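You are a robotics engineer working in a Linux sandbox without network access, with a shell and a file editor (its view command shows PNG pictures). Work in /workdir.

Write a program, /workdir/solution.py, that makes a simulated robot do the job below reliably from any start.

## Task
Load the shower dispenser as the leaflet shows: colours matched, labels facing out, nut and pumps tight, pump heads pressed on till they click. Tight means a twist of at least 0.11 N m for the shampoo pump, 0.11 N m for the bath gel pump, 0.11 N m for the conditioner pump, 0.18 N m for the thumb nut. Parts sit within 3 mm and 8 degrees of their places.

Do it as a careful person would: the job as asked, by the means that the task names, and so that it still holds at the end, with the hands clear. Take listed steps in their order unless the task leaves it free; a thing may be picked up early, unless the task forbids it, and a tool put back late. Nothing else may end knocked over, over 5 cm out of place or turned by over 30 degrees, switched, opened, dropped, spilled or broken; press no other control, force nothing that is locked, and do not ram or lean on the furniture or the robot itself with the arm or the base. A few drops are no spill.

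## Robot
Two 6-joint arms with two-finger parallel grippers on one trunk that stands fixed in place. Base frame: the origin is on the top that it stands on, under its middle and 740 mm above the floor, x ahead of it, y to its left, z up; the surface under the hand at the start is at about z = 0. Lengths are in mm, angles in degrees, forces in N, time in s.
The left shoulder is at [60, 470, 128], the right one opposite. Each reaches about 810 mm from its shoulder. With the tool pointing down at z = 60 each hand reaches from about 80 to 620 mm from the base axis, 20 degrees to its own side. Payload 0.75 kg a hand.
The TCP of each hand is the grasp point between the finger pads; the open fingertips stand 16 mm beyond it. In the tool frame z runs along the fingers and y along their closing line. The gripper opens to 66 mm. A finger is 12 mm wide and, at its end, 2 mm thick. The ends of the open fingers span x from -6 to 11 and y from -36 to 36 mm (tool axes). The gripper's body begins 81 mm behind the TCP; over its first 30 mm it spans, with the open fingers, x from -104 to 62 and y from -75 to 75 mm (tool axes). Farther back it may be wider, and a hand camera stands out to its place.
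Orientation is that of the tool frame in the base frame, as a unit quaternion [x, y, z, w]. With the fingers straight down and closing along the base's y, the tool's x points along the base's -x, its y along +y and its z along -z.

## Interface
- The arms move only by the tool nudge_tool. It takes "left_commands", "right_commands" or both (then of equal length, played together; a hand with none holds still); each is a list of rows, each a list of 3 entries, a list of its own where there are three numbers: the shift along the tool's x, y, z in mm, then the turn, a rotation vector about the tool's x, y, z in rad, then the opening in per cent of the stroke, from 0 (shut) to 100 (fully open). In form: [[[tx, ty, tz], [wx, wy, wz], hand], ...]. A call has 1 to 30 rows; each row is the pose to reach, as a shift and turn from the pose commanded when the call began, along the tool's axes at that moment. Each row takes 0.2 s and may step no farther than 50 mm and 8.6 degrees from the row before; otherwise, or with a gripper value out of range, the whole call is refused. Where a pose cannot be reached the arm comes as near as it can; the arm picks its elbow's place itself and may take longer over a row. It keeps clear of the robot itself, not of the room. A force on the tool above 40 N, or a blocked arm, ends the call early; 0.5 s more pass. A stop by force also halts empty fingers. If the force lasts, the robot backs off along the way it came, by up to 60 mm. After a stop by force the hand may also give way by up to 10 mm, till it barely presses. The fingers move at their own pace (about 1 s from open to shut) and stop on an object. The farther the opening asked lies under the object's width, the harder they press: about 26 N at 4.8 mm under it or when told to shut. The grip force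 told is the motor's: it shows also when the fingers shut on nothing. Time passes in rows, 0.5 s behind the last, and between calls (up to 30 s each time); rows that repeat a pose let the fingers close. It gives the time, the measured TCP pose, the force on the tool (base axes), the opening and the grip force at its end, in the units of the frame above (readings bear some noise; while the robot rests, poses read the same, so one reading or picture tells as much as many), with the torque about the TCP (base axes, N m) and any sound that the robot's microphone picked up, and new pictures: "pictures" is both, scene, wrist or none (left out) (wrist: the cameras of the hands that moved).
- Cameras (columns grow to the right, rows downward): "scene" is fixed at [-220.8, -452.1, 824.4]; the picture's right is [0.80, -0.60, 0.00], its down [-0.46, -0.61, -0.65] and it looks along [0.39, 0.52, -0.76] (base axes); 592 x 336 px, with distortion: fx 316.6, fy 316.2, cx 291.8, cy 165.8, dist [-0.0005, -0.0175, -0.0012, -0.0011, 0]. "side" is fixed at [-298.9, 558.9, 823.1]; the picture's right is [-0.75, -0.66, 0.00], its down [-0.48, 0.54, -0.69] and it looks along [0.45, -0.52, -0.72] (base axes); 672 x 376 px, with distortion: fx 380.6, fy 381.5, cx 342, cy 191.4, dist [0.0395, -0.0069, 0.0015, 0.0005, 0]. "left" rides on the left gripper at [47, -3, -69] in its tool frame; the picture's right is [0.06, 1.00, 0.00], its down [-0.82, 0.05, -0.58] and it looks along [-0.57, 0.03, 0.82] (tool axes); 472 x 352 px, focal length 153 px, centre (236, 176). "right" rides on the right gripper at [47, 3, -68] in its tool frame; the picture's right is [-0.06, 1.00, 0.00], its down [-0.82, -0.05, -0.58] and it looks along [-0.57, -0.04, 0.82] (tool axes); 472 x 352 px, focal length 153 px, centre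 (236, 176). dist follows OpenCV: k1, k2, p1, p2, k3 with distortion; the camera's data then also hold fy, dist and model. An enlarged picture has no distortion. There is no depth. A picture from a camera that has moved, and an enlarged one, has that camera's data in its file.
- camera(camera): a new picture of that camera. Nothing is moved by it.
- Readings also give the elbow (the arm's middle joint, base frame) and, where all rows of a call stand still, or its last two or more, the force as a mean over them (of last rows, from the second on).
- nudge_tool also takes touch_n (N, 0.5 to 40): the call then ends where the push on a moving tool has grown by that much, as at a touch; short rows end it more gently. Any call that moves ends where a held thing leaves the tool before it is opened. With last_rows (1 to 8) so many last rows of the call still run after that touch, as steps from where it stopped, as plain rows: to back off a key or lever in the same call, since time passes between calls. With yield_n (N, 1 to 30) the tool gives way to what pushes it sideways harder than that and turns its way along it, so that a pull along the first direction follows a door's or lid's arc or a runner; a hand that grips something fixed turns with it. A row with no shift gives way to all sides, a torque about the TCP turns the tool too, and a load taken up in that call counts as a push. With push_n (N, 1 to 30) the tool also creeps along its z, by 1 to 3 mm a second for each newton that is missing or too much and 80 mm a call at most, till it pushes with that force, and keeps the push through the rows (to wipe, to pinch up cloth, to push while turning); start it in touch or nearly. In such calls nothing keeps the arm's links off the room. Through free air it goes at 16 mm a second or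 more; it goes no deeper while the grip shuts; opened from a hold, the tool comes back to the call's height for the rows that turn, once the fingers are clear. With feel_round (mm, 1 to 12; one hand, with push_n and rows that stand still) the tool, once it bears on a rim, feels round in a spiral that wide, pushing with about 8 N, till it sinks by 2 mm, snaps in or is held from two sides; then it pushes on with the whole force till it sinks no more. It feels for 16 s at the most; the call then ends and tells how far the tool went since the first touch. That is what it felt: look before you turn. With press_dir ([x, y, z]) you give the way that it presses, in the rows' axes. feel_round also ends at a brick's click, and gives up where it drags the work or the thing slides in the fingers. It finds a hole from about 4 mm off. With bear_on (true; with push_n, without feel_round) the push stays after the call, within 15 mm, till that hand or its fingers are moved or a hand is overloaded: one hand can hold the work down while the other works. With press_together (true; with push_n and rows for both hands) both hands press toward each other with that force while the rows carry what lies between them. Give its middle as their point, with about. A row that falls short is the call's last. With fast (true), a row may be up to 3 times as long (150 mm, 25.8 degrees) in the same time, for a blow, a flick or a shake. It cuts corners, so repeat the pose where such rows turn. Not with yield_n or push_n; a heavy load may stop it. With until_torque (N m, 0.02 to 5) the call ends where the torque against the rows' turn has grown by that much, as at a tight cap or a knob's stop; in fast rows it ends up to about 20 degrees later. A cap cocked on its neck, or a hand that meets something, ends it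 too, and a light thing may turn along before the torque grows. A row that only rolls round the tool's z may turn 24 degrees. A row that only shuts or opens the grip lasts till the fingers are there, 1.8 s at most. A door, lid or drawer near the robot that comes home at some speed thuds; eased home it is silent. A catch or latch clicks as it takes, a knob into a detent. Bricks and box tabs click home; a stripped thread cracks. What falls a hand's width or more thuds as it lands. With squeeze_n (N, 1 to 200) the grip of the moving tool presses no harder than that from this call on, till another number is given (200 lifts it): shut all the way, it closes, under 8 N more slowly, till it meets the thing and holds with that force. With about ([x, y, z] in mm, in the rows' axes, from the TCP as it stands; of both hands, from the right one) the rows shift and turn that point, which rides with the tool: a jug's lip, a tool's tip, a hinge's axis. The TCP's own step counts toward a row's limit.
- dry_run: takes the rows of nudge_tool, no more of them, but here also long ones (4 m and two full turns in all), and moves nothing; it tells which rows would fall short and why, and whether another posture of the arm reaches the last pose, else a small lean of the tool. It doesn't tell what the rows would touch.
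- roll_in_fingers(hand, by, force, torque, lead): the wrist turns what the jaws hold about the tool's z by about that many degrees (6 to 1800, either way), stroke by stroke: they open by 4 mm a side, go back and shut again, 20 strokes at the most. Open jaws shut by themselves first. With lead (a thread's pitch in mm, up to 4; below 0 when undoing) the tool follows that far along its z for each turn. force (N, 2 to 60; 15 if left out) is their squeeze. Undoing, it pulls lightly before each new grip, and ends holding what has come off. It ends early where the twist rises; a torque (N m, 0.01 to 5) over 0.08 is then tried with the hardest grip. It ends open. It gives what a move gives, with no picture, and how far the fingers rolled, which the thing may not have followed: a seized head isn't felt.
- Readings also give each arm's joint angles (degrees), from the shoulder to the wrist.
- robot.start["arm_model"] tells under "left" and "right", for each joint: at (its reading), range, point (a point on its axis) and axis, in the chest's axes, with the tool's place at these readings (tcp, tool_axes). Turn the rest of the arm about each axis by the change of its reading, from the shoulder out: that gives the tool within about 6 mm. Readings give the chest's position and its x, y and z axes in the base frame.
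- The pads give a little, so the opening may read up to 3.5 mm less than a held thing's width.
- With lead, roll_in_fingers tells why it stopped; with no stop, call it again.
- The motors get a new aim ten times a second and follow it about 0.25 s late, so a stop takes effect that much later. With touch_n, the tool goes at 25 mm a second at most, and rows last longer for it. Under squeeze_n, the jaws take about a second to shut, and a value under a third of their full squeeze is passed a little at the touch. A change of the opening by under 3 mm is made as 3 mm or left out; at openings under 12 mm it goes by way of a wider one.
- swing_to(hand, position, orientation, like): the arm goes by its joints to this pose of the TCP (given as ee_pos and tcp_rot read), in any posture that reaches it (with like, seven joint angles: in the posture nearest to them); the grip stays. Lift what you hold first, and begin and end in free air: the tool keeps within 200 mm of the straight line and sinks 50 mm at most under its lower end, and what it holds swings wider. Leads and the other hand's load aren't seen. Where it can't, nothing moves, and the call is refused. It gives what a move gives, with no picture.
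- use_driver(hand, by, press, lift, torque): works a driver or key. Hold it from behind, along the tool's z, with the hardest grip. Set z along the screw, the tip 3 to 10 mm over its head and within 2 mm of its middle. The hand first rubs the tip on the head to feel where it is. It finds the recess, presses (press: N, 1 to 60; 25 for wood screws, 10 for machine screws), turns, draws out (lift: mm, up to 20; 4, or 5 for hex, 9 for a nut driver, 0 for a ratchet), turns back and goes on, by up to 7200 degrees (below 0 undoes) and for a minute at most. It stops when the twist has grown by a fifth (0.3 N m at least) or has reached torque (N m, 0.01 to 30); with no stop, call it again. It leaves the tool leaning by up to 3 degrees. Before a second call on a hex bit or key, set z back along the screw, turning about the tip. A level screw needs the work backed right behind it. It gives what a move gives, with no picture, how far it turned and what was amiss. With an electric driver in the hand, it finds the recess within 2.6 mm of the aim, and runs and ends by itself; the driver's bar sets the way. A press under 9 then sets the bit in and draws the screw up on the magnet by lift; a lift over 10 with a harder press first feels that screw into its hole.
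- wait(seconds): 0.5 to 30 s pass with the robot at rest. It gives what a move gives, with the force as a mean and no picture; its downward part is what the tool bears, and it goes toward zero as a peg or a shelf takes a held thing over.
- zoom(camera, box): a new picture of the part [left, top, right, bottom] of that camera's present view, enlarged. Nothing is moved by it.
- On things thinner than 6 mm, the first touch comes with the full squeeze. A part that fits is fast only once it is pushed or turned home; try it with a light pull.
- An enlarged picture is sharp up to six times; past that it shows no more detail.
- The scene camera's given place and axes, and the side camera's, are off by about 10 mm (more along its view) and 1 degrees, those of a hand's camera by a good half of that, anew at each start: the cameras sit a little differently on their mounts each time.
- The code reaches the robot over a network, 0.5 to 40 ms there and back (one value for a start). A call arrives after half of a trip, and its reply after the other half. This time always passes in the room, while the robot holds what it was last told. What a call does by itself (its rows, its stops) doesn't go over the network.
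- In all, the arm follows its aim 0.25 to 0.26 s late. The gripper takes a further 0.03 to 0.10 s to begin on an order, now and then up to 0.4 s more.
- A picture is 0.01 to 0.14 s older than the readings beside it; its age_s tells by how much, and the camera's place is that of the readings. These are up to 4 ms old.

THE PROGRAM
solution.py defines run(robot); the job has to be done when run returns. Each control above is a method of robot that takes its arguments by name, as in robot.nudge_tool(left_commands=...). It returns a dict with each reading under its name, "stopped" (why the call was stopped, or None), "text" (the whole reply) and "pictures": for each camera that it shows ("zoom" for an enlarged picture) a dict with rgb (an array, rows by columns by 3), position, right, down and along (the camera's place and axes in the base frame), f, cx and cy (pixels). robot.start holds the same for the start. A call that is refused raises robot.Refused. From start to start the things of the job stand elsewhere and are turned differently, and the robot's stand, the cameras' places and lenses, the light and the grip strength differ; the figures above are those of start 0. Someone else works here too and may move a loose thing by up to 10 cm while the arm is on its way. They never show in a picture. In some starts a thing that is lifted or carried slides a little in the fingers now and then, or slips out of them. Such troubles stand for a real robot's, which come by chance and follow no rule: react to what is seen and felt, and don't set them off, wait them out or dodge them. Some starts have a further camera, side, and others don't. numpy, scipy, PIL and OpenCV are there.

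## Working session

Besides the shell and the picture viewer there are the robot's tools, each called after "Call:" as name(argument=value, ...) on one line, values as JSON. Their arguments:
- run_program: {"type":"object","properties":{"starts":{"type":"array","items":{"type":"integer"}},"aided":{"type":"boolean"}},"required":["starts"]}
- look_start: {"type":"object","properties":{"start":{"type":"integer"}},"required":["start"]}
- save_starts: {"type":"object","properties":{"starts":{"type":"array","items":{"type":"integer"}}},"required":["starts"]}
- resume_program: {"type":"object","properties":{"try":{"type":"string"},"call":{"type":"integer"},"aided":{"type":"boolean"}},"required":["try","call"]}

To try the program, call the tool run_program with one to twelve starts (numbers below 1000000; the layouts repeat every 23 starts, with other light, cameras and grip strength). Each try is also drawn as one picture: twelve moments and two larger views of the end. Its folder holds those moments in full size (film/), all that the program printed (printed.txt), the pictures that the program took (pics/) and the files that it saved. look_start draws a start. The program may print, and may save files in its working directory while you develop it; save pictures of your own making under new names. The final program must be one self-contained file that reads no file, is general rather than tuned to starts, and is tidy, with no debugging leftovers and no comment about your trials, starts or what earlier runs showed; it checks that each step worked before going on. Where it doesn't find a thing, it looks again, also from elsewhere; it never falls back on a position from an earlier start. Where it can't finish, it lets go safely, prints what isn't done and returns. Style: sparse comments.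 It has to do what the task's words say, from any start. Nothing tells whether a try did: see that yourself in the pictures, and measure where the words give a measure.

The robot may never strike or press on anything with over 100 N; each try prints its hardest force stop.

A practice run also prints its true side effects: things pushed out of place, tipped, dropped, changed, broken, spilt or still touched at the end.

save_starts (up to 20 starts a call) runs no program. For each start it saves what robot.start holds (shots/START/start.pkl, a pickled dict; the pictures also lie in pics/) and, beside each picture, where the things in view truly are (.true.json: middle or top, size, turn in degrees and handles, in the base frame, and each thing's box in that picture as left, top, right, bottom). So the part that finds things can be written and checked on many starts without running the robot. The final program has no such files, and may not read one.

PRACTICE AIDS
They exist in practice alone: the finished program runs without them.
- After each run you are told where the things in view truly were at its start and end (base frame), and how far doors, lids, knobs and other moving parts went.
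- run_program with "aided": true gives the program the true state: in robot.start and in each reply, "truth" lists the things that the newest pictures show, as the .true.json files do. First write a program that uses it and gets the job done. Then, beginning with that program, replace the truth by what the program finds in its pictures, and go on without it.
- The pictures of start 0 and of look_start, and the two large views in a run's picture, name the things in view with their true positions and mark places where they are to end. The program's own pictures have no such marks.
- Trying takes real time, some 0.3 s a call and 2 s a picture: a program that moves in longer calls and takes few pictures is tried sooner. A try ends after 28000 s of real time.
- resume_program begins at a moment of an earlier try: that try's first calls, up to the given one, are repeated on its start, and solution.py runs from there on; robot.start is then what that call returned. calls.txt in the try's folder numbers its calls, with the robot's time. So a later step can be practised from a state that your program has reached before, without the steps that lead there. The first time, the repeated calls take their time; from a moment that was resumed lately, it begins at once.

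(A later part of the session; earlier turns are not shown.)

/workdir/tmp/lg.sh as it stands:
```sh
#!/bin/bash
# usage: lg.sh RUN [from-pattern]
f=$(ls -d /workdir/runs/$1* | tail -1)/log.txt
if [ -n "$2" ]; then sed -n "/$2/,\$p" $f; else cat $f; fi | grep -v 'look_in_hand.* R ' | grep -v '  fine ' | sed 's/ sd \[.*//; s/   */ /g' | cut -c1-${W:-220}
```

```bash
cd /workdir; W=260 tmp/lg.sh 020 | grep -v 'set_open\|review\|! nudge.*torque grew'
```

```text
 318 225.1 > screw right nut T([211.5 -49.3 126.1] y0 l0)
 325 236.6 note 299.04 299.04 tq 0.09 s [ 0.09 0.36 0.54 0.05 -0.68 -0.71] at [210.7 -48.9 140.7] ([212.0, -50.0, 131.0], [123.0, 138.0], 0.0, 0)
 332 249.5 note 299.4 598.45 tq 0.03 s [ 0.05 0.15 0.43 -0.02 -0.26 -0.26] at [210.9 -50.1 142. ] ([212.0, -50.0, 130.0], [122.0, 138.0], 60.0, 0)
 339 261.1 note 299.5 897.95 tq 0.1 s [-0.01 -0.01 0.39 -0.04 -0.1 -0.47] at [211.3 -50.7 142.6] ([212.0, -50.0, 129.0], [122.0, 137.0], 120.0, 0)
 346 273.8 note 299.01 1196.96 tq 0.07 s [ 0.02 -0.18 0.41 0.08 -0.34 -0.34] at [210.9 -49.8 143. ] ([212.0, -50.0, 128.0], [121.0, 136.0], 181.0, 0)
 353 285.7 note 299.29 1496.25 tq 0.03 s [ 0.04 -0.34 0.22 0.08 -0.24 -0.58] at [210.9 -49.3 144.4] ([212.0, -50.0, 128.0], [120.0, 135.0], 241.0, 0)
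 360 298.4 note 299.3 1795.55 tq 0.0 s [-0.02 -0.34 0.12 0.06 0.1 -0.66] at [211.2 -50.2 144.1] ([212.0, -50.0, 127.0], [119.0, 134.0], -58.0, 0)
 367 311.2 note 299.39 2094.94 tq 0.02 s [ 0.04 -0.29 0.06 -0. 0.11 -0.2 ] at [211. -49.9 143.2] ([212.0, -50.0, 126.0], [118.0, 133.0], 1.0, 0)
 373 320.1 note 94.84 2189.78 tq -0.23 s [0. 0. 0. 0. 0. 0.] at [212.5 -52.6 143.2] ([212.0, -50.0, 126.0], [118.0, 133.0], 263.0, 0)
 380 326.8 note 7.3 2189.78 tq -0.04 s [0. 0. 0. 0. 0. 0.] at [216.7 -47.8 143.4] ([212.0, -50.0, 126.0], [118.0, 133.0], 260.0, 0)
 387 333.7 note 11.7 2189.78 tq -0.34 s [0. 0. 0. 0. 0. 0.] at [217.2 -48.2 143.4] ([212.0, -50.0, 126.0], [118.0, 133.0], 260.0, 0)
 399 344.4 note [0.13 0.16 0.2 0.38 0.35 0.41 0.47] 25.5 tq 0.47 s [-0.02 -0.34 0.14 -0.1 0.23 -2.99] at [211.5 -50.9 143.3] ([212.0, -50.0, 126.0], [118.0, 133.0], 252.0, 0)
 402 346.6 TRUTH thumb nut [212.0, -50.0, 126.0] yaw 252.0 tilt 0 [118.0, 133.0] {}
 402 346.6 > check right nut T([ 52. 0. 118.5] y0 l0) ..
 404 346.6 fit#1 check None 0.82 n865 [0.6 0.7 1.5 | -0.2 -0.5 -0.2]
 404 346.6 fit#2 check brass 0.76 n348 [-0.1 -1.2 1.8 | 0.1 -0.1 0.0]
 404 346.6 < check [-0.1 -1.2 1.8 | 0.1 -0.1 -0.0]
 405 348.2 < go right T([180.5 -8.1 216.3] y-104 l180) q[75. 25. 57. 0. 98. -0.]
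 407 348.2 == checkpoint nut call 407
 407 348.2 > bring conditioner pump
 407 348.2 > inspect conditioner pump
 408 351.4 < go right T([ 249.5 -290.5 273.1] y-136 l180) q[ 43. -18. 99. -0. 98. -0.]
 409 351.4 fit#15 look pink R 0.88 n318 [-0.8 0.2 3.0 | 0.0 -0.2 -1.2]
 410 351.4 fit#16 look pink 0.88 n320 [0.1 0.1 0.2 | -0.0 -0.0 -0.1]
 410 351.4 > plan conditioner pump T([ 0. -59.3 119.7] y0 l0)
 410 351.4 < plan (right, T([ 0.6 2.3 19.5] y-105 l180), T([ 0. -59.3 119.7] y0 l0))
 410 351.4 > take right conditioner pump T([ 0.6 2.3 19.5] y-105 l180)
 411 353.6 < go right T([ 216.7 -318.5 179.6] y-132 l180) q[ 45. -27. 124. 0. 82. -3.]
 412 353.6 fit#17 look pink 0.73 n407 [-0.5 -1.2 -3.1 | 0.1 -0.2 0.1]
 413 354.6 < settle True [1.1 0.7 1.3 | 0.4 -0.2 -0.1]
 414 354.6 fit#18 look pink 0.78 n440 [0.4 -0.3 -0.4 | 0.0 -0.1 0.1]
 416 356.4 < settle True [1.4 0.5 1.7 | -0.0 -0.1 0.1]
 417 356.4 fit#19 look pink 0.88 n430 [-0.1 0.1 -0.6 | 0.0 0.1 -0.1]
 420 358.6 < settle True [0.0 0.1 0.2 | -0.3 0.4 0.1]
 422 361.9 > line_up right T([ 0. -59.3 119.7] y0 l0)
 423 361.9 fit#20 look_in_hand pink 0.85 n385 [1.1 1.1 -0.5 | -0.1 0.2 0.0]
 424 364.4 < go right T([ 157.6 -109.9 275.3] y-105 l179) q[ 75. 3. 77. -0. 100. 1.]
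 427 364.4 fit#22 look_in_hand pink 0.82 n559 [0.0 -0.0 -0.0 | 0.2 -0.1 0.1]
 427 364.4 fit#24 home None 0.86 n1310 [-0.1 0.6 -0.1 | -0.3 -0.3 -0.1]
 427 364.4 < home miss [3.0 2.3 -139.8 | -0.7 -0.2 -0.2] hold T([ 0.9 -0.1 19.3] y-105 l180) op 29.7
 429 366.4 < settle True [0.0 0.4 1.9 | 0.6 -0.1 -0.1]
 432 366.4 fit#25 look_in_hand pink 0.82 n570 [-0.0 -0.0 0.0 | 0.0 -0.0 0.1]
 432 366.4 fit#27 home None 0.87 n1149 [0.0 -0.1 0.7 | 0.1 0.0 -0.0]
 432 366.4 < home miss [0.1 0.3 -121.7 | 0.6 -0.0 -0.2] hold T([ 0.9 -0.1 19.3] y-105 l180) op 29.7
 433 368.6 < settle True [-0.1 0.8 0.8 | 0.0 -0.1 0.0]
 436 368.6 fit#28 look_in_hand pink 0.69 n676 [-0.0 -0.1 0.2 | 0.1 -0.0 -0.0]
 436 368.6 fit#30 home None 0.82 n875 [0.3 0.3 -0.2 | -0.2 -0.0 0.0]
 436 368.6 < home miss [0.3 1.1 -53.9 | -0.2 -0.1 0.1] hold T([ 0.9 -0.1 19.1] y-105 l180) op 29.7
 437 370.1 < settle True [0.7 -0.2 1.8 | 0.3 -0.1 0.3]
 440 370.1 fit#31 look_in_hand pink 0.64 n757 [-0.0 -0.0 -0.0 | -0.1 0.1 -0.0]
 440 370.1 fit#33 home None 0.85 n726 [0.2 0.7 0.1 | -0.2 0.0 -0.2]
 440 370.1 < home miss [0.9 0.4 -24.4 | 0.1 -0.2 0.2] hold T([ 1. -0.1 19.1] y-105 l180) op 29.7
 441 371.3 < settle True [0.4 -0.4 0.6 | 0.1 -0.0 0.0]
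 444 371.3 fit#34 look_in_hand pink 0.66 n786 [-0.0 0.1 -0.1 | -0.1 0.1 -0.1]
 444 371.3 fit#36 home None 0.84 n693 [0.1 0.1 0.1 | -0.0 0.0 -0.1]
 444 371.3 < home miss [0.5 -0.4 -16.5 | 0.2 -0.1 0.1] hold T([ 1. -0. 19.1] y-105 l179) op 29.7
 445 372.6 [-0.3 0.7 -11.1 | 0.2 0.1 0.1]
 446 373.4 [-0.3 0.8 -11.0 | -0.1 0.1 0.0]
 447 374.3 > screw right conditioner pump T([ 158.5 -110. 131.3] y0 l0)
 454 384.3 note 299.51 299.51 tq 0.06 s [-0.01 -0.05 0.09 -0.05 -0.15 -0.41] at [ 158.6 -109.9 147.6] ([160.0, -110.0, 92.0], [23.0, 161.0], 89.0, 0)
 461 395.3 note 299.59 599.1 tq 0.0 s [ 0.04 -0.03 -0.03 -0.26 0.02 -0.08] at [ 159. -110. 145.6] ([160.0, -110.0, 90.0], [21.0, 159.0], 150.0, 0)
 468 408.0 note 299.23 898.33 tq 0.04 s [-0.01 -0.18 0.03 -0.13 0.01 -0.45] at [ 158.9 -110.3 143.8] ([160.0, -110.0, 87.0], [18.0, 156.0], 211.0, 0)
 474 417.5 note 117.11 1015.44 tq 0.04 s [0. 0. 0. 0. 0. 0.] at [ 158.4 -109.7 142.7] ([160.0, -110.0, 86.0], [17.0, 155.0], 118.0, 0)
 481 427.1 note 154.63 1170.07 tq -0.13 s [0. 0. 0. 0. 0. 0.] at [ 158.9 -110.7 141.5] ([160.0, -109.0, 85.0], [16.0, 154.0], -34.0, 0)
 488 434.3 note 7.39 1170.07 tq -0.23 s [0. 0. 0. 0. 0. 0.] at [ 159.9 -110.1 141.3] ([160.0, -109.0, 85.0], [16.0, 154.0], -39.0, 0)
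 495 439.9 note 8.3 1170.07 tq -0.26 s [0. 0. 0. 0. 0. 0.] at [ 160. -109.9 141.5] ([160.0, -110.0, 85.0], [16.0, 154.0], -40.0, 0)
 507 450.4 note [0.32 0.24 0.25 0.22 0.33 0.4 0.46] 29.7 tq 0.46 s [-0. -0.24 0.11 -0.24 -0.16 -2.8 ] at [ 159.2 -110.3 141.7] ([160.0, -110.0, 85.0], [16.0, 154.0], -42.0, 0)
 510 452.6 TRUTH conditioner pump [160.0, -110.0, 85.0] yaw -42.0 tilt 0 [16.0, 154.0] {}
 510 452.6 TRUTH conditioner pump head [125.0, -193.0, 11.0] yaw -28.0 tilt 0 [0.0, 21.0] {}
 510 452.6 > check right conditioner pump T([ 0. -59.3 119.7] y0 l0) ..
 512 452.6 fit#37 check None 0.77 n1243 [0.5 0.9 0.5 | -0.5 -0.2 -0.2]
 512 452.6 fit#38 check pink 0.81 n392 [-0.5 -2.1 3.4 | 0.5 -0.0 -0.0]
 512 452.6 < check [-0.5 -2.1 3.4 | 0.5 -0.0 -0.0]
 512 452.6 == checkpoint pump_pink call 512
 512 452.6 > bring conditioner head
 512 452.6 > inspect conditioner head
 513 454.2 < go right T([ 146.1 -157. 144.6] y-105 l180) q[ 75. -4. 111. 0. 74. 0.]
 514 454.2 fit#39 look pink R 0.87 n187 [-0.2 0.0 -2.5 | -0.2 0.1 0.2]
 515 454.2 fit#40 look pink 0.91 n185 [0.1 0.3 0.0 | -0.5 0.2 -0.1]
 515 454.2 > plan conditioner head T([ -0.5 -61.6 143.1] y0 l0)
 515 454.2 < plan (right, T([ 0.8 0.8 24.3] y-135 l170), T([ -0.5 -61.6 143.1] y0 l0))
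 515 454.2 > take right conditioner head T([ 0.8 0.8 24.3] y-135 l170)
 516 457.0 < go right T([ 133.9 -199.3 63.2] y-163 l170) q[ 81. -7. 132. -11. 52. 70.]
 517 457.0 fit#41 look pink 0.85 n258 [1.3 -0.4 0.5 | 0.2 -0.1 -0.4]
 518 458.0 < settle True [-0.3 0.7 0.4 | 0.3 -0.1 0.0]
 519 458.0 fit#42 look pink 0.85 n269 [0.1 -0.2 0.5 | 0.2 -0.2 -0.2]
 520 459.0 < settle True [0.1 0.4 0.2 | 0.6 -0.1 0.1]
 521 459.0 fit#43 look pink 0.84 n288 [-0.1 0.2 -0.1 | 0.2 -0.2 -0.1]
 525 461.9 < settle True [0.4 0.0 0.4 | 0.4 0.1 0.2]
 527 464.2 > line_up right T([ -0.5 -61.6 143.1] y0 l0)
 528 464.2 fit#44 look_in_hand pink 0.74 n204 [0.7 0.1 -0.0 | 0.2 -1.9 6.1]
 529 466.0 < go right T([ 157. -112.3 211.1] y-142 l172) q[78. -1. 95. -6. 80. 41.]
 532 466.0 fit#46 look_in_hand pink 0.61 n439 [0.0 0.1 0.2 | -0.2 1.4 1.1]
 532 466.0 fit#48 home None 0.82 n1561 [0.4 1.7 1.0 | -0.5 -0.3 -0.2]
 532 466.0 < home miss [0.8 -1.1 -43.6 | -0.3 -1.7 -1.2] hold T([ 4. 0.2 23.5] y-142 l170) op 23.4
 534 468.1 < settle True [-0.2 0.0 0.3 | 0.2 -0.2 -0.0]
 537 468.1 fit#49 look_in_hand pink 0.57 n443 [-0.2 -0.2 0.5 | -0.4 1.0 0.7]
 537 468.1 fit#51 home None 0.82 n1307 [0.0 -0.8 -0.6 | -0.0 -0.1 -0.1]
 537 468.1 < home miss [0.3 -0.4 -24.9 | 0.6 -1.2 -0.8] hold T([ 4.5 0.2 22.9] y-143 l169) op 23.4
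 539 469.9 < settle True [-0.0 0.1 0.9 | 0.2 -0.0 0.0]
 542 469.9 fit#52 look_in_hand pink 0.57 n452 [-0.0 0.0 -0.0 | 0.5 0.2 0.2]
 542 469.9 fit#54 home None 0.78 n1190 [-0.1 -0.1 0.0 | 0.1 -0.1 -0.1]
 542 469.9 < home miss [-0.1 -0.1 -16.0 | -0.3 -0.3 -0.2] hold T([ 4.4 0.4 22.9] y-143 l169) op 23.4
 543 469.9 TRUTH conditioner pump [160.0, -110.0, 85.0] yaw -42.0 tilt 0 [16.0, 154.0] {}
 543 469.9 TRUTH conditioner pump head [147.0, -111.0, 169.0] yaw -1.0 tilt 2 [158.0, 181.0] {}
 543 469.9 == checkpoint head_lined call 543
 544 471.3 13 [-0.2 0.9 -13.4 | -0.2 -0.1 -0.1] [-0.27 -0.09 -0.24 0.31 -0.02 -0.46] [1.6, 5.4, 3.2] []
 545 471.3 TRUTH conditioner pump head [147.0, -112.0, 167.0] yaw -1.0 tilt 2 [155.0, 178.0] {}
 546 472.3 11 [-0.7 -0.3 -10.3 | -0.2 -0.0 0.0] [-0.24 -0.72 -0.22 0.16 -0.18 -0.22] [0.5, 2.2, 4.9] []
 547 472.3 TRUTH conditioner pump head [148.0, -111.0, 163.0] yaw -1.0 tilt 2 [152.0, 175.0] {}
 548 473.0 9 [-0.8 -0.4 -10.1 | -0.2 0.1 -0.0] [-0.21 -0.77 -0.6 0.08 -0.11 -0.27] [0.4, 3.8, 8.4] []
 549 473.0 TRUTH conditioner pump head [148.0, -111.0, 163.0] yaw -1.0 tilt 2 [152.0, 175.0] {}
 550 474.0 7 [-1.4 -1.0 -8.1 | -0.2 0.1 -0.1] [-0.27 -0.68 -0.71 0.02 0.05 -0.37] [0.4, 1.5, 8.1] []
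 551 474.0 TRUTH conditioner pump head [149.0, -110.0, 161.0] yaw -1.0 tilt 6 [147.0, 174.0] {}
 552 474.9 5 [-1.2 -1.2 -5.5 | -0.2 0.1 0.1] [-0.22 -0.59 -0.7 -0.13 0.02 -0.14] [1.3, 1.4, 8.6] []
 553 474.9 TRUTH conditioner pump head [149.0, -110.0, 158.0] yaw -1.0 tilt 6 [145.0, 171.0] {}
 554 475.9 3 [-1.2 -1.2 -5.3 | -0.2 0.1 0.1] [-0.22 -0.46 -0.99 -0.2 0.38 -0.21] [1.7, 4.1, 6.9] []
 555 475.9 TRUTH conditioner pump head [149.0, -110.0, 158.0] yaw -1.0 tilt 6 [145.0, 171.0] {}
 556 477.0 1 [-1.2 -1.0 -4.7 | -0.2 0.1 0.2] [-0.21 -0.53 -1.16 -0.23 0.64 -0.09] [1.6, 2.4, 11.0] []
 557 477.0 TRUTH conditioner pump head [149.0, -110.0, 157.0] yaw -1.0 tilt 6 [144.0, 170.0] {}
 558 478.1 -1 [-1.6 -1.1 -3.7 | -0.3 0.2 0.2] [-0.23 -0.8 -1.26 -0.28 0.74 -0.04] [0.3, -0.3, 17.2] []
 559 478.1 TRUTH conditioner pump head [149.0, -110.0, 156.0] yaw -1.0 tilt 6 [143.0, 169.0] {}
 560 479.5 -3 [-1.5 -1.0 -3.6 | -0.6 0.3 0.2] [-0.22 -1.1 -1.25 -0.27 0.68 -0.14] [-0.1, 1.4, 17.3] []
 561 479.5 TRUTH conditioner pump head [149.0, -110.0, 156.0] yaw -1.0 tilt 6 [143.0, 169.0] {}
 562 481.0 -5 [-1.6 -1.1 -2.9 | -1.0 0.5 0.1] [-0.14 -1.43 -1.05 -0.5 0.37 -0.09] [0.4, 0.0, 20.4] []
 563 481.0 TRUTH conditioner pump head [149.0, -110.0, 155.0] yaw -1.0 tilt 5 [143.0, 168.0] {}
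```

```bash
cd /workdir && ls && wc -l src/*.py && cat solution.py && cat src/job.py
```

```text
exp
pics
runs
shots
solution.py
src
start0
tile.py
tmp
  258 src/arm.py
  103 src/calib.py
  204 src/cell.py
   90 src/dev.py
   10 src/devlog.py
   41 src/devvis.py
   65 src/find.py
   94 src/geo.py
  279 src/job.py
   35 src/kin.py
   98 src/shapes.py
  328 src/vis.py
 1605 total
import sys; sys.path.insert(0,'/workdir/src')
import dev
from dev import *
dev.SAVE=2; dev.FINELOG=False
def run(robot):
    t0=time.time(); j=begin(robot,'/workdir/runs/014_start4/ck_nut_down.pkl',317)
    try:
        arm=j.arms[1]; nut=arm.held; T=pose(arm.T[:3,3]-[0,0,17.6]); arm.rest_at(arm.T); arm.held=None
        j.screw(arm,nut,T); truth(j,'nut'); nut.fitted=j.seat(nut)
        for p in j.parts.values():
            if p.fitted is not None and p is not nut: p.fitted=shifted(p.fitted,[-1.1,0,0])
        j.check(arm,nut,j.seat(nut),spread(0.4,2,0.2,0.1))
        j.review(arm); checkpoint(j,'nut')
        for tint in 'pink',:
            pump=j.parts['pump',tint]
            arm,seat,home=j.bring(pump)
            for rise in 11,7.5: arm.move(shifted(home,rise*UP),4); log(G(arm.miss(home)))
            T=pose((arm.T@arm.hold)[:3,3]); arm.rest_at(arm.T); arm.held=None
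            j.screw(arm,pump,T); truth(j,pump.name)
            j.check(arm,pump,seat,spread(0.6,2,0.4,0.1)); checkpoint(j,'pump_'+tint)
        head=j.parts['head','pink']
        arm,seat,home=j.bring(head); truth(j,'conditioner pump'); checkpoint(j,'head_lined')
        for rise in 13,11,9,7,5,3,1,-1,-3,-5:
            arm.move(shifted(home,rise*UP),2); log(rise,G(arm.miss(home)),deg(arm.strain()),arm.reply[arm.name+'_ft_force'],[l for l in arm.reply['text'].split('\n') if not l.startswith(('left','right','time','chest'))]); truth(j,'conditioner pump head')
    except Exception: log(traceback.format_exc()); print(traceback.format_exc()[-600:])
    pickle.dump(j.robot.calls,open('calls.pkl','wb'))
    print('real',round(time.time()-t0),'in calls',round(j.robot.spent))
from cell import *


# ---------------------------------------------------------------- the job

MOUTH = {'bottle': 26.8, 'yoke': 20.5, 'nut': 10.5, 'pump': 14.3, 'head': 14.0}
STAGES = {'bottle': (30, 8, 3), 'yoke': (28, 8, 3), 'nut': (28, 10, 3), 'pump': (122, 110, 40, 12, 3), 'head': (30, 10, 3)}
FINE = {'bottle': (0.9, 1.0), 'yoke': (0.55, 0.4), 'nut': (0.7, 1.0), 'pump': (0.7, 1.0), 'head': (0.55, 1.0)}
THREADS = {'nut': SimpleNamespace(length=5.7, pitch=1.0, grip=21.0, twist=0.18),
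           'pump': SimpleNamespace(length=9.5, pitch=3.0, grip=19.0, twist=0.11)}


def upright(T, z):
    return pose([*T[:2, 3], z], rz(heading(T)))


class Job(Cell):
    def seat(self, part):
        """Where the part belongs, in the base's frame."""
        if part.sort == 'bottle':
            return pose([0, self.pocket[part.tint], FLOOR])
        if part.sort == 'yoke':
            holes = np.array([(0, self.pocket[t]) for t in COLOURS] + [(STUD_X, 0)])
            pegs = np.array([apply(self.parts['bottle', t].fitted, [0, 0, NECK])[:2] for t in COLOURS] + [(STUD_X, 0)])
            A = np.vstack([[[1, 0, -y], [0, 1, x]] for x, y in holes])
            x, y, turn = np.linalg.lstsq(A, (pegs - holes).ravel(), rcond=None)[0]
            return pose([x, y, FLOOR + SHOULDER], rz(turn))
        if part.sort == 'nut':
            return pose([STUD_X, 0, FLOOR + SHOULDER + 5])
        if part.sort == 'pump':
            return pose(apply(self.parts['bottle', part.tint].fitted, [0, 0, NECK - MOUTH['pump']]))
        return pose(apply(self.parts['pump', part.tint].fitted, [0, 0, 20]))

    def stance(self, arm, part, T, rise):
        """The cost of having the hand at this pose: nearness to obstacles and to the ends of its reach."""
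        slack = min(arm.slack(T), arm.slack(shifted(T, rise * UP)))
        if slack < 0.5:
            return np.inf
        P = hand_points(round(part.kind.width + 10))
        gaps = np.minimum(self.gaps(apply(T, P), part), self.gaps(apply(shifted(T, 30 * UP), P), part))
        room = gaps[:-1].min()
        return (max(0, 14 - room) / 5) ** 2 + 20 * max(0, 2 - room) + max(0, -gaps[-1]) / 12 + 4 / (1 + slack) + (arm.ik(T)[5] / 1.6) ** 2

    def plan(self, part, seat, arms=None):
        """The arm, its grasp and the turned seat that suit both the part's place and its seat."""
        best, costs = (np.inf,), {}
        rises = RACK_TOP + 4 if part.sort == 'pump' else 40, MOUTH[part.sort] + STAGES[part.sort][0]
        for arm, grasp in itertools.product(arms or self.arms, part.kind.grasps):
            cost = ((180 - lean(grasp)) / 14) ** 2
            if cost < best[0]:
                cost += self.stance(arm, part, part.T @ grasp, rises[0])
            for turn in part.kind.turns if cost < best[0] else ():
                turned = seat @ pose(R=rz(rad(turn)))
                key = arm.name, (np.round(turned @ grasp, 2) + 0.0).tobytes()
                if key not in costs:
                    costs[key] = self.stance(arm, part, self.calib.base @ turned @ grasp, rises[1])
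                if cost + costs[key] < best[0]:
                    best = cost + costs[key], arm, grasp, turned
        if best[0] > 60:
            raise Trouble(f'no hand can bring the {part.name} to its place')
        return best[1:]

    def inspect(self, part):
        """Look at a loose part from above."""
        arm, yoke = self.nearest(part.T[:3, 3]), part.sort == 'yoke'
        top = apply(part.T, [0, 0, part.shape.points[:, 2].max()])
        self.visit(arm, top, (260 if yoke else 190) * UP)
        self.look(arm, part, spread(6, 5, 7, 5) if yoke else spread(6, 0.5, 0.2, 10), rough=True)
        pic = self.look(arm, part, spread(2, 3, 3, 2) if yoke else spread(2, 0.5, 0.2, 2))
        if yoke:
            spots = np.stack(np.meshgrid(*(c + np.arange(-100, 100, 3.0) for c in part.T[:2, 3]), 14.0), -1).reshape(-1, 3)
            wood = in_view(pic, spots, self.things()) & (pic.sample(pic.mask('wood'), pic.project(spots)[None])[0] > 0.6)
            self.rest = [Patch(spots[wood, :2], 14)]
        if part.sort == 'bottle':
            self.find_label(arm, part)

    def find_label(self, arm, part):
        """Turn the bottle's frame to the face that has a label between coloured bands."""
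        spots = np.array([[(-21, y, z) for y in (-12, -4, 4, 12) for z in zs] for zs in ((48, 65, 84), (18, 30, 97))]).reshape(-1, 3)
        pics = self.shots + [arm.snap()]
        for _ in range(4):
            faces, signs, seen = [part.T @ pose(R=rz(k * np.pi / 2)) for k in range(4)], np.zeros(4), np.zeros(4)
            for (k, T), pic in itertools.product(enumerate(faces), pics):
                P = apply(T, spots)
                way = pic.eye - P.mean(0)
                weight = -T[:3, 0] @ way / norm(way) ** 2 * 300
                if weight > 0.2 and in_view(pic, P, self.things(part)).all():
                    label, band = pic.sample(pic.mask(part.tint), pic.project(P)[None]).reshape(2, -1).mean(1)
                    signs[k], seen[k] = signs[k] + weight * (band - label), seen[k] + weight
            signs /= seen + 0.1
            if np.sort(signs)[-1] > 0.2 + max(0, np.sort(signs)[-2]):
                part.T = faces[signs.argmax()]
                return
            T = faces[np.argmin(seen - [0.1 * F[:3, 0] @ self.calib.base[:3, 0] for F in faces])]
            self.visit(arm, apply(T, [0, 0, 70]), 190 * UP - 130 * T[:3, 0])
            self.look(arm, part, spread(2, 0.5, 0.2, 2))
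            pics.append(arm.snap(part.corners()))
        raise Trouble(f'the label of the {part.name} is not to be seen')

    def take(self, arm, part, grasp):
        """Come down round the part, shut the fingers and lift it clear."""
        width, yoke = part.kind.width, part.sort == 'yoke'
        self.go(arm, shifted(part.T @ grasp, 40 * UP), width + 16)
        for rise in (40 if part.sort == 'bottle' else 28), 6:
            self.look(arm, part, spread(3, 2, 1.5, 2) if yoke else spread(3, 0.5, 0.2, 2))
            goal = shifted(part.T @ grasp, rise * UP)
            arm.must(arm.move(goal, 15))
            arm.settle(goal, side=1.5, height=2.5, angle=2, tries=3)
        self.look(arm, part, spread(1.5, 1.5, 1, 1) if yoke else spread(1.5, 0.5, 0.2, 1))
        goal = part.T @ grasp
        if yoke:
            arm.settle(shifted(goal, 6 * UP), side=0.8, height=2)
            arm.set_opening(width + 6)
            goal = goal @ pose([0, 0, min(0, apply(goal, hand_points(round(width + 6)))[:, 2].min() - part.corners()[:, 2].min() + 1)])
        arm.must(arm.move(goal, 6))
        arm.settle(goal, (0, 0, part.kind.pad), side=0.7, height=0.8, tries=5)
        arm.set_opening(0)
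        if abs(arm.opening - width + 1.5) > 4:
            raise Lost(f'the fingers missed the {part.name}')
        hold = inv(arm.T) @ part.T
        centring = gap(inv(grasp), hold) * [0, 1, 0, 1, 0, len(part.kind.turns) == 1]
        arm.held, arm.hold = part, motion(-centring, np.array([0, 0, part.kind.pad])) @ hold
        arm.hold[1, 3] -= apply(arm.hold @ grasp, [0, 0, part.kind.pad])[1]
        arm.must(arm.move(shifted(arm.T, (RACK_TOP + 2 if part.sort == 'pump' else 40) * UP), 15))

    def look_in_hand(self, arm, pics, others=()):
        """Measure how the held part sits in the fingers."""
        part, tool = arm.held, pics[0].tool
        axes = np.kron(np.eye(2), tool[:3, :3])
        pieces, pivot = part.pieces(tool @ arm.hold), apply(tool, [0, 0, part.kind.pad])
        fits = [fit(pieces, pics, axes @ np.diag(np.square([x, 1.0, z, rad(0.5), rad(tip), rad(0.6)])) @ axes.T, pivot, [pics[0].fingers, *others], rough)
                for x, z, tip, rough in ((1, 1, 1, False), (3, 6, 7, True))]
        found = max(fits, key=lambda f: f.share + 0.06 * (f is fits[0]))
        if found.share < 0.45 or arm.opening < part.kind.width - 6:
            raise Lost(f'the {part.name} has slipped')
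        arm.hold = inv(tool) @ found.move @ tool @ arm.hold

    def home(self, arm, seat):
        """Look at the held part and the dispenser together; gives the tool's pose with the part on its seat."""
        part = arm.held
        group = [self.base] + [t for p in self.things() if getattr(p, 'fitted', None) is not None for t in p.pieces()]
        mouth = apply(self.calib.base @ seat, MOUTH[part.sort] * UP)
        held = Thing(part.shape, arm.T @ arm.hold)
        pics = [arm.snap(np.vstack([t.corners() for t in group])), arm.snap(part.pieces(held.T)[0].corners())]
        if part.sort != 'yoke':
            pics.append(arm.snap(mouth + ring(26, 0, n=8)))
        self.look_in_hand(arm, pics[1:] if part.sort != 'yoke' else pics)
        held.T = pics[0].tool @ arm.hold
        cov = 3 * self.calib.doubt(pics[0], mouth, base=True) + spread(1, 1.5, 0.4, 0.3)
        found = fit([t.at(arm.drift @ t.T) for t in group], pics[::2], cov, mouth, [pics[0].fingers, held])
        if found.share < 0.45:
            raise Trouble(f'the place for the {part.name} is not to be made out')
        arm.drift = found.move @ arm.drift
        return arm.drift @ self.calib.base @ seat @ inv(arm.hold)

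    def line_up(self, arm, seat):
        """Bring the held part to just above its mouth; gives the tool's pose with the part on its seat."""
        sort, arm.drift = arm.held.sort, pose()
        self.look_in_hand(arm, [arm.snap(arm.held.pieces(arm.T @ arm.hold)[0].corners(), 14)])
        rises = [MOUTH[sort] + h for h in STAGES[sort]]
        self.go(arm, shifted(self.calib.base @ seat @ inv(arm.hold), rises[0] * UP))
        home = self.home(arm, seat)
        side, angle = FINE[sort]
        for rise in rises[1:] + rises[-1:] * 3:
            goal, tip, last = shifted(home, rise * UP), arm.hold[:3, 3], rise == rises[-1]
            if abs(arm.miss(goal, tip)[2]) > 3:
                arm.must(arm.move(goal, 12))
            arm.settle(goal, tip, *((0.8 * side, 1.2, angle) if last else (1.2, 2.5, 2 * angle)))
            home = self.home(arm, seat)
            miss = arm.miss(shifted(home, rise * UP), tip)
            if last and norm(miss[:2]) < side and deg(norm(miss[3:])) < 1.5 * angle:
                break
        return home

    def let_go(self, arm, rise=45):
        part = arm.held
        arm.set_opening(part.kind.width + 8)
        part.T, arm.held = arm.T @ arm.hold, None
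        arm.move(shifted(arm.T, rise * UP), 15)

    def check(self, arm, part, seat, doubt):
        """Measure a part against the rest of the dispenser; gives how far it is off its seat."""
        part.fitted = None
        group = [self.base] + [t for p in self.things(part) if getattr(p, 'fitted', None) is not None for t in p.pieces()]
        part.T = self.calib.base @ seat
        pivot = apply(part.T, part.kind.shape.points.mean(0))
        pics = [arm.snap(np.vstack([t.corners() for t in group])), arm.snap(part.pieces()[0].corners(), 10)]
        frame = fit(group, pics, 3 * self.calib.doubt(pics[0], pivot, base=True), pivot, [pics[0].fingers, part]).move
        found = fit(part.pieces(frame @ part.T), pics[1:], doubt, pivot, [pics[0].fingers] + [t.at(frame @ t.T) for t in group])
        if found.share < 0.45:
            raise Lost(f'the {part.name} is not on its seat')
        part.fitted = inv(frame @ self.calib.base) @ found.move @ frame @ part.T
        return gap(part.fitted, seat)

    def review(self, arm):
        """Measure all fitted parts afresh."""
        parts = [p for p in self.things() if getattr(p, 'fitted', None) is not None]
        top = apply(self.calib.base, [10, 0, FLOOR + NECK])
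        self.visit(arm, top, 150 * UP)
        group = [self.base] + [t for p in parts for t in p.pieces()]
        pics = [arm.snap(apply(self.calib.base, oblong(-20, 64, y - 45, y + 45, FLOOR + NECK))) for y in (-45, 45)]
        frame = pose()
        for _ in range(2):
            group = [self.base] + [t for p in parts for t in p.pieces(self.calib.base @ p.fitted)]
            frame = fit([t.at(frame @ t.T) for t in group], pics, 3 * self.calib.doubt(pics[0], top, base=True), top, [pics[0].fingers]).move @ frame
            for p in parts:
                others = [self.base] + [t for o in parts if o is not p for t in o.pieces(self.calib.base @ o.fitted)]
                T = frame @ self.calib.base @ upright(p.fitted, self.seat(p)[2, 3])
                found = fit(p.pieces(T), pics, spread(1, 0.1, 0.05, 1), None, [pics[0].fingers] + [t.at(frame @ t.T) for t in others])
                p.fitted = inv(frame @ self.calib.base) @ found.move @ T

    def bring(self, part):
        self.inspect(part)
        arm, grasp, seat = self.plan(part, self.seat(part))
        self.take(arm, part, grasp)
        return arm, seat, self.line_up(arm, seat)

    def slide_in(self, arm, home, sort):
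        """Lower the held part through its mouth onto its seat."""
        for rise in MOUTH[sort] - 4, MOUTH[sort] - 10, -1.5:
            goal = shifted(home, rise * UP)
            arm.must(arm.move(goal, 4))
            miss = arm.miss(goal)
            self.home(arm, self.seat(arm.held))
        return miss

    def load_bottle(self, part):
        arm, seat, home = self.bring(part)
        self.slide_in(arm, home, 'bottle')
        self.let_go(arm, 70)
        self.check(arm, part, seat, spread(0.6, 1, 0.3, 1))

    def load_yoke(self, part):
        arm, seat, home = self.bring(part)
        self.slide_in(arm, home, 'yoke')
        self.let_go(arm, 70)
        self.rest = []
        self.check(arm, part, seat, spread(0.8, 2, 1, 0.7))

    def screw(self, arm, part, T):
        """Turn a part that sits at T on the start of its thread till it is tight."""
        thread, turned, stalls = THREADS[part.sort], 0.0, 0
        while True:
            sunk = min(turned / 360 * thread.pitch, thread.length)
            grip = pose(T[:3, 3] + (thread.grip - sunk) * UP, down(arm.bearing(T[:3, 3])))
            arm.set_opening(part.kind.width + 8)
            arm.reset_aim()
            arm.must(arm.rest_at(grip) and arm.roll(-150 if stalls < 3 else 0))
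            arm.set_opening(0)
            if abs(arm.opening - part.kind.width) > 3:
                raise Lost(f'the fingers missed the {part.name}')
            if stalls == 3:
                break
            start = arm.rolled
            arm.rest_at(shifted(grip, -(2 + thread.pitch / 2) * UP))
            went = arm.roll(150, 20, until_torque=0.13)
            progress = arm.rolled - start
            turned, stalls = turned + progress * (progress > 20), 0 if went else stalls + 1 if progress < 20 else 1
            if went:
                arm.rest_at(shifted(grip, -progress / 360 * thread.pitch * UP))
            self.note(part, progress, turned)
        twists = []
        for angle in range(3, 22, 3):
            arm.roll(angle)
            twists.append(arm.twist)
        self.note(part, twists, arm.opening)
        arm.set_opening(part.kind.width + 8)
        arm.move(shifted(arm.T, 45 * UP), 15)

    def note(self, *a):
        pass

    def steps(self):
        arm = self.nearest(np.mean([self.parts['bottle', t].T[:3, 3] for t in COLOURS], 0))
        far_first = sorted(COLOURS, key=lambda t: -norm(apply(self.calib.base, [0, self.pocket[t], 0]) - arm.shoulder))
        return [('bottle', t) for t in far_first] + [('yoke', 'black')]

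    def do(self, key):
        getattr(self, 'load_' + key[0])(self.parts[key])
```

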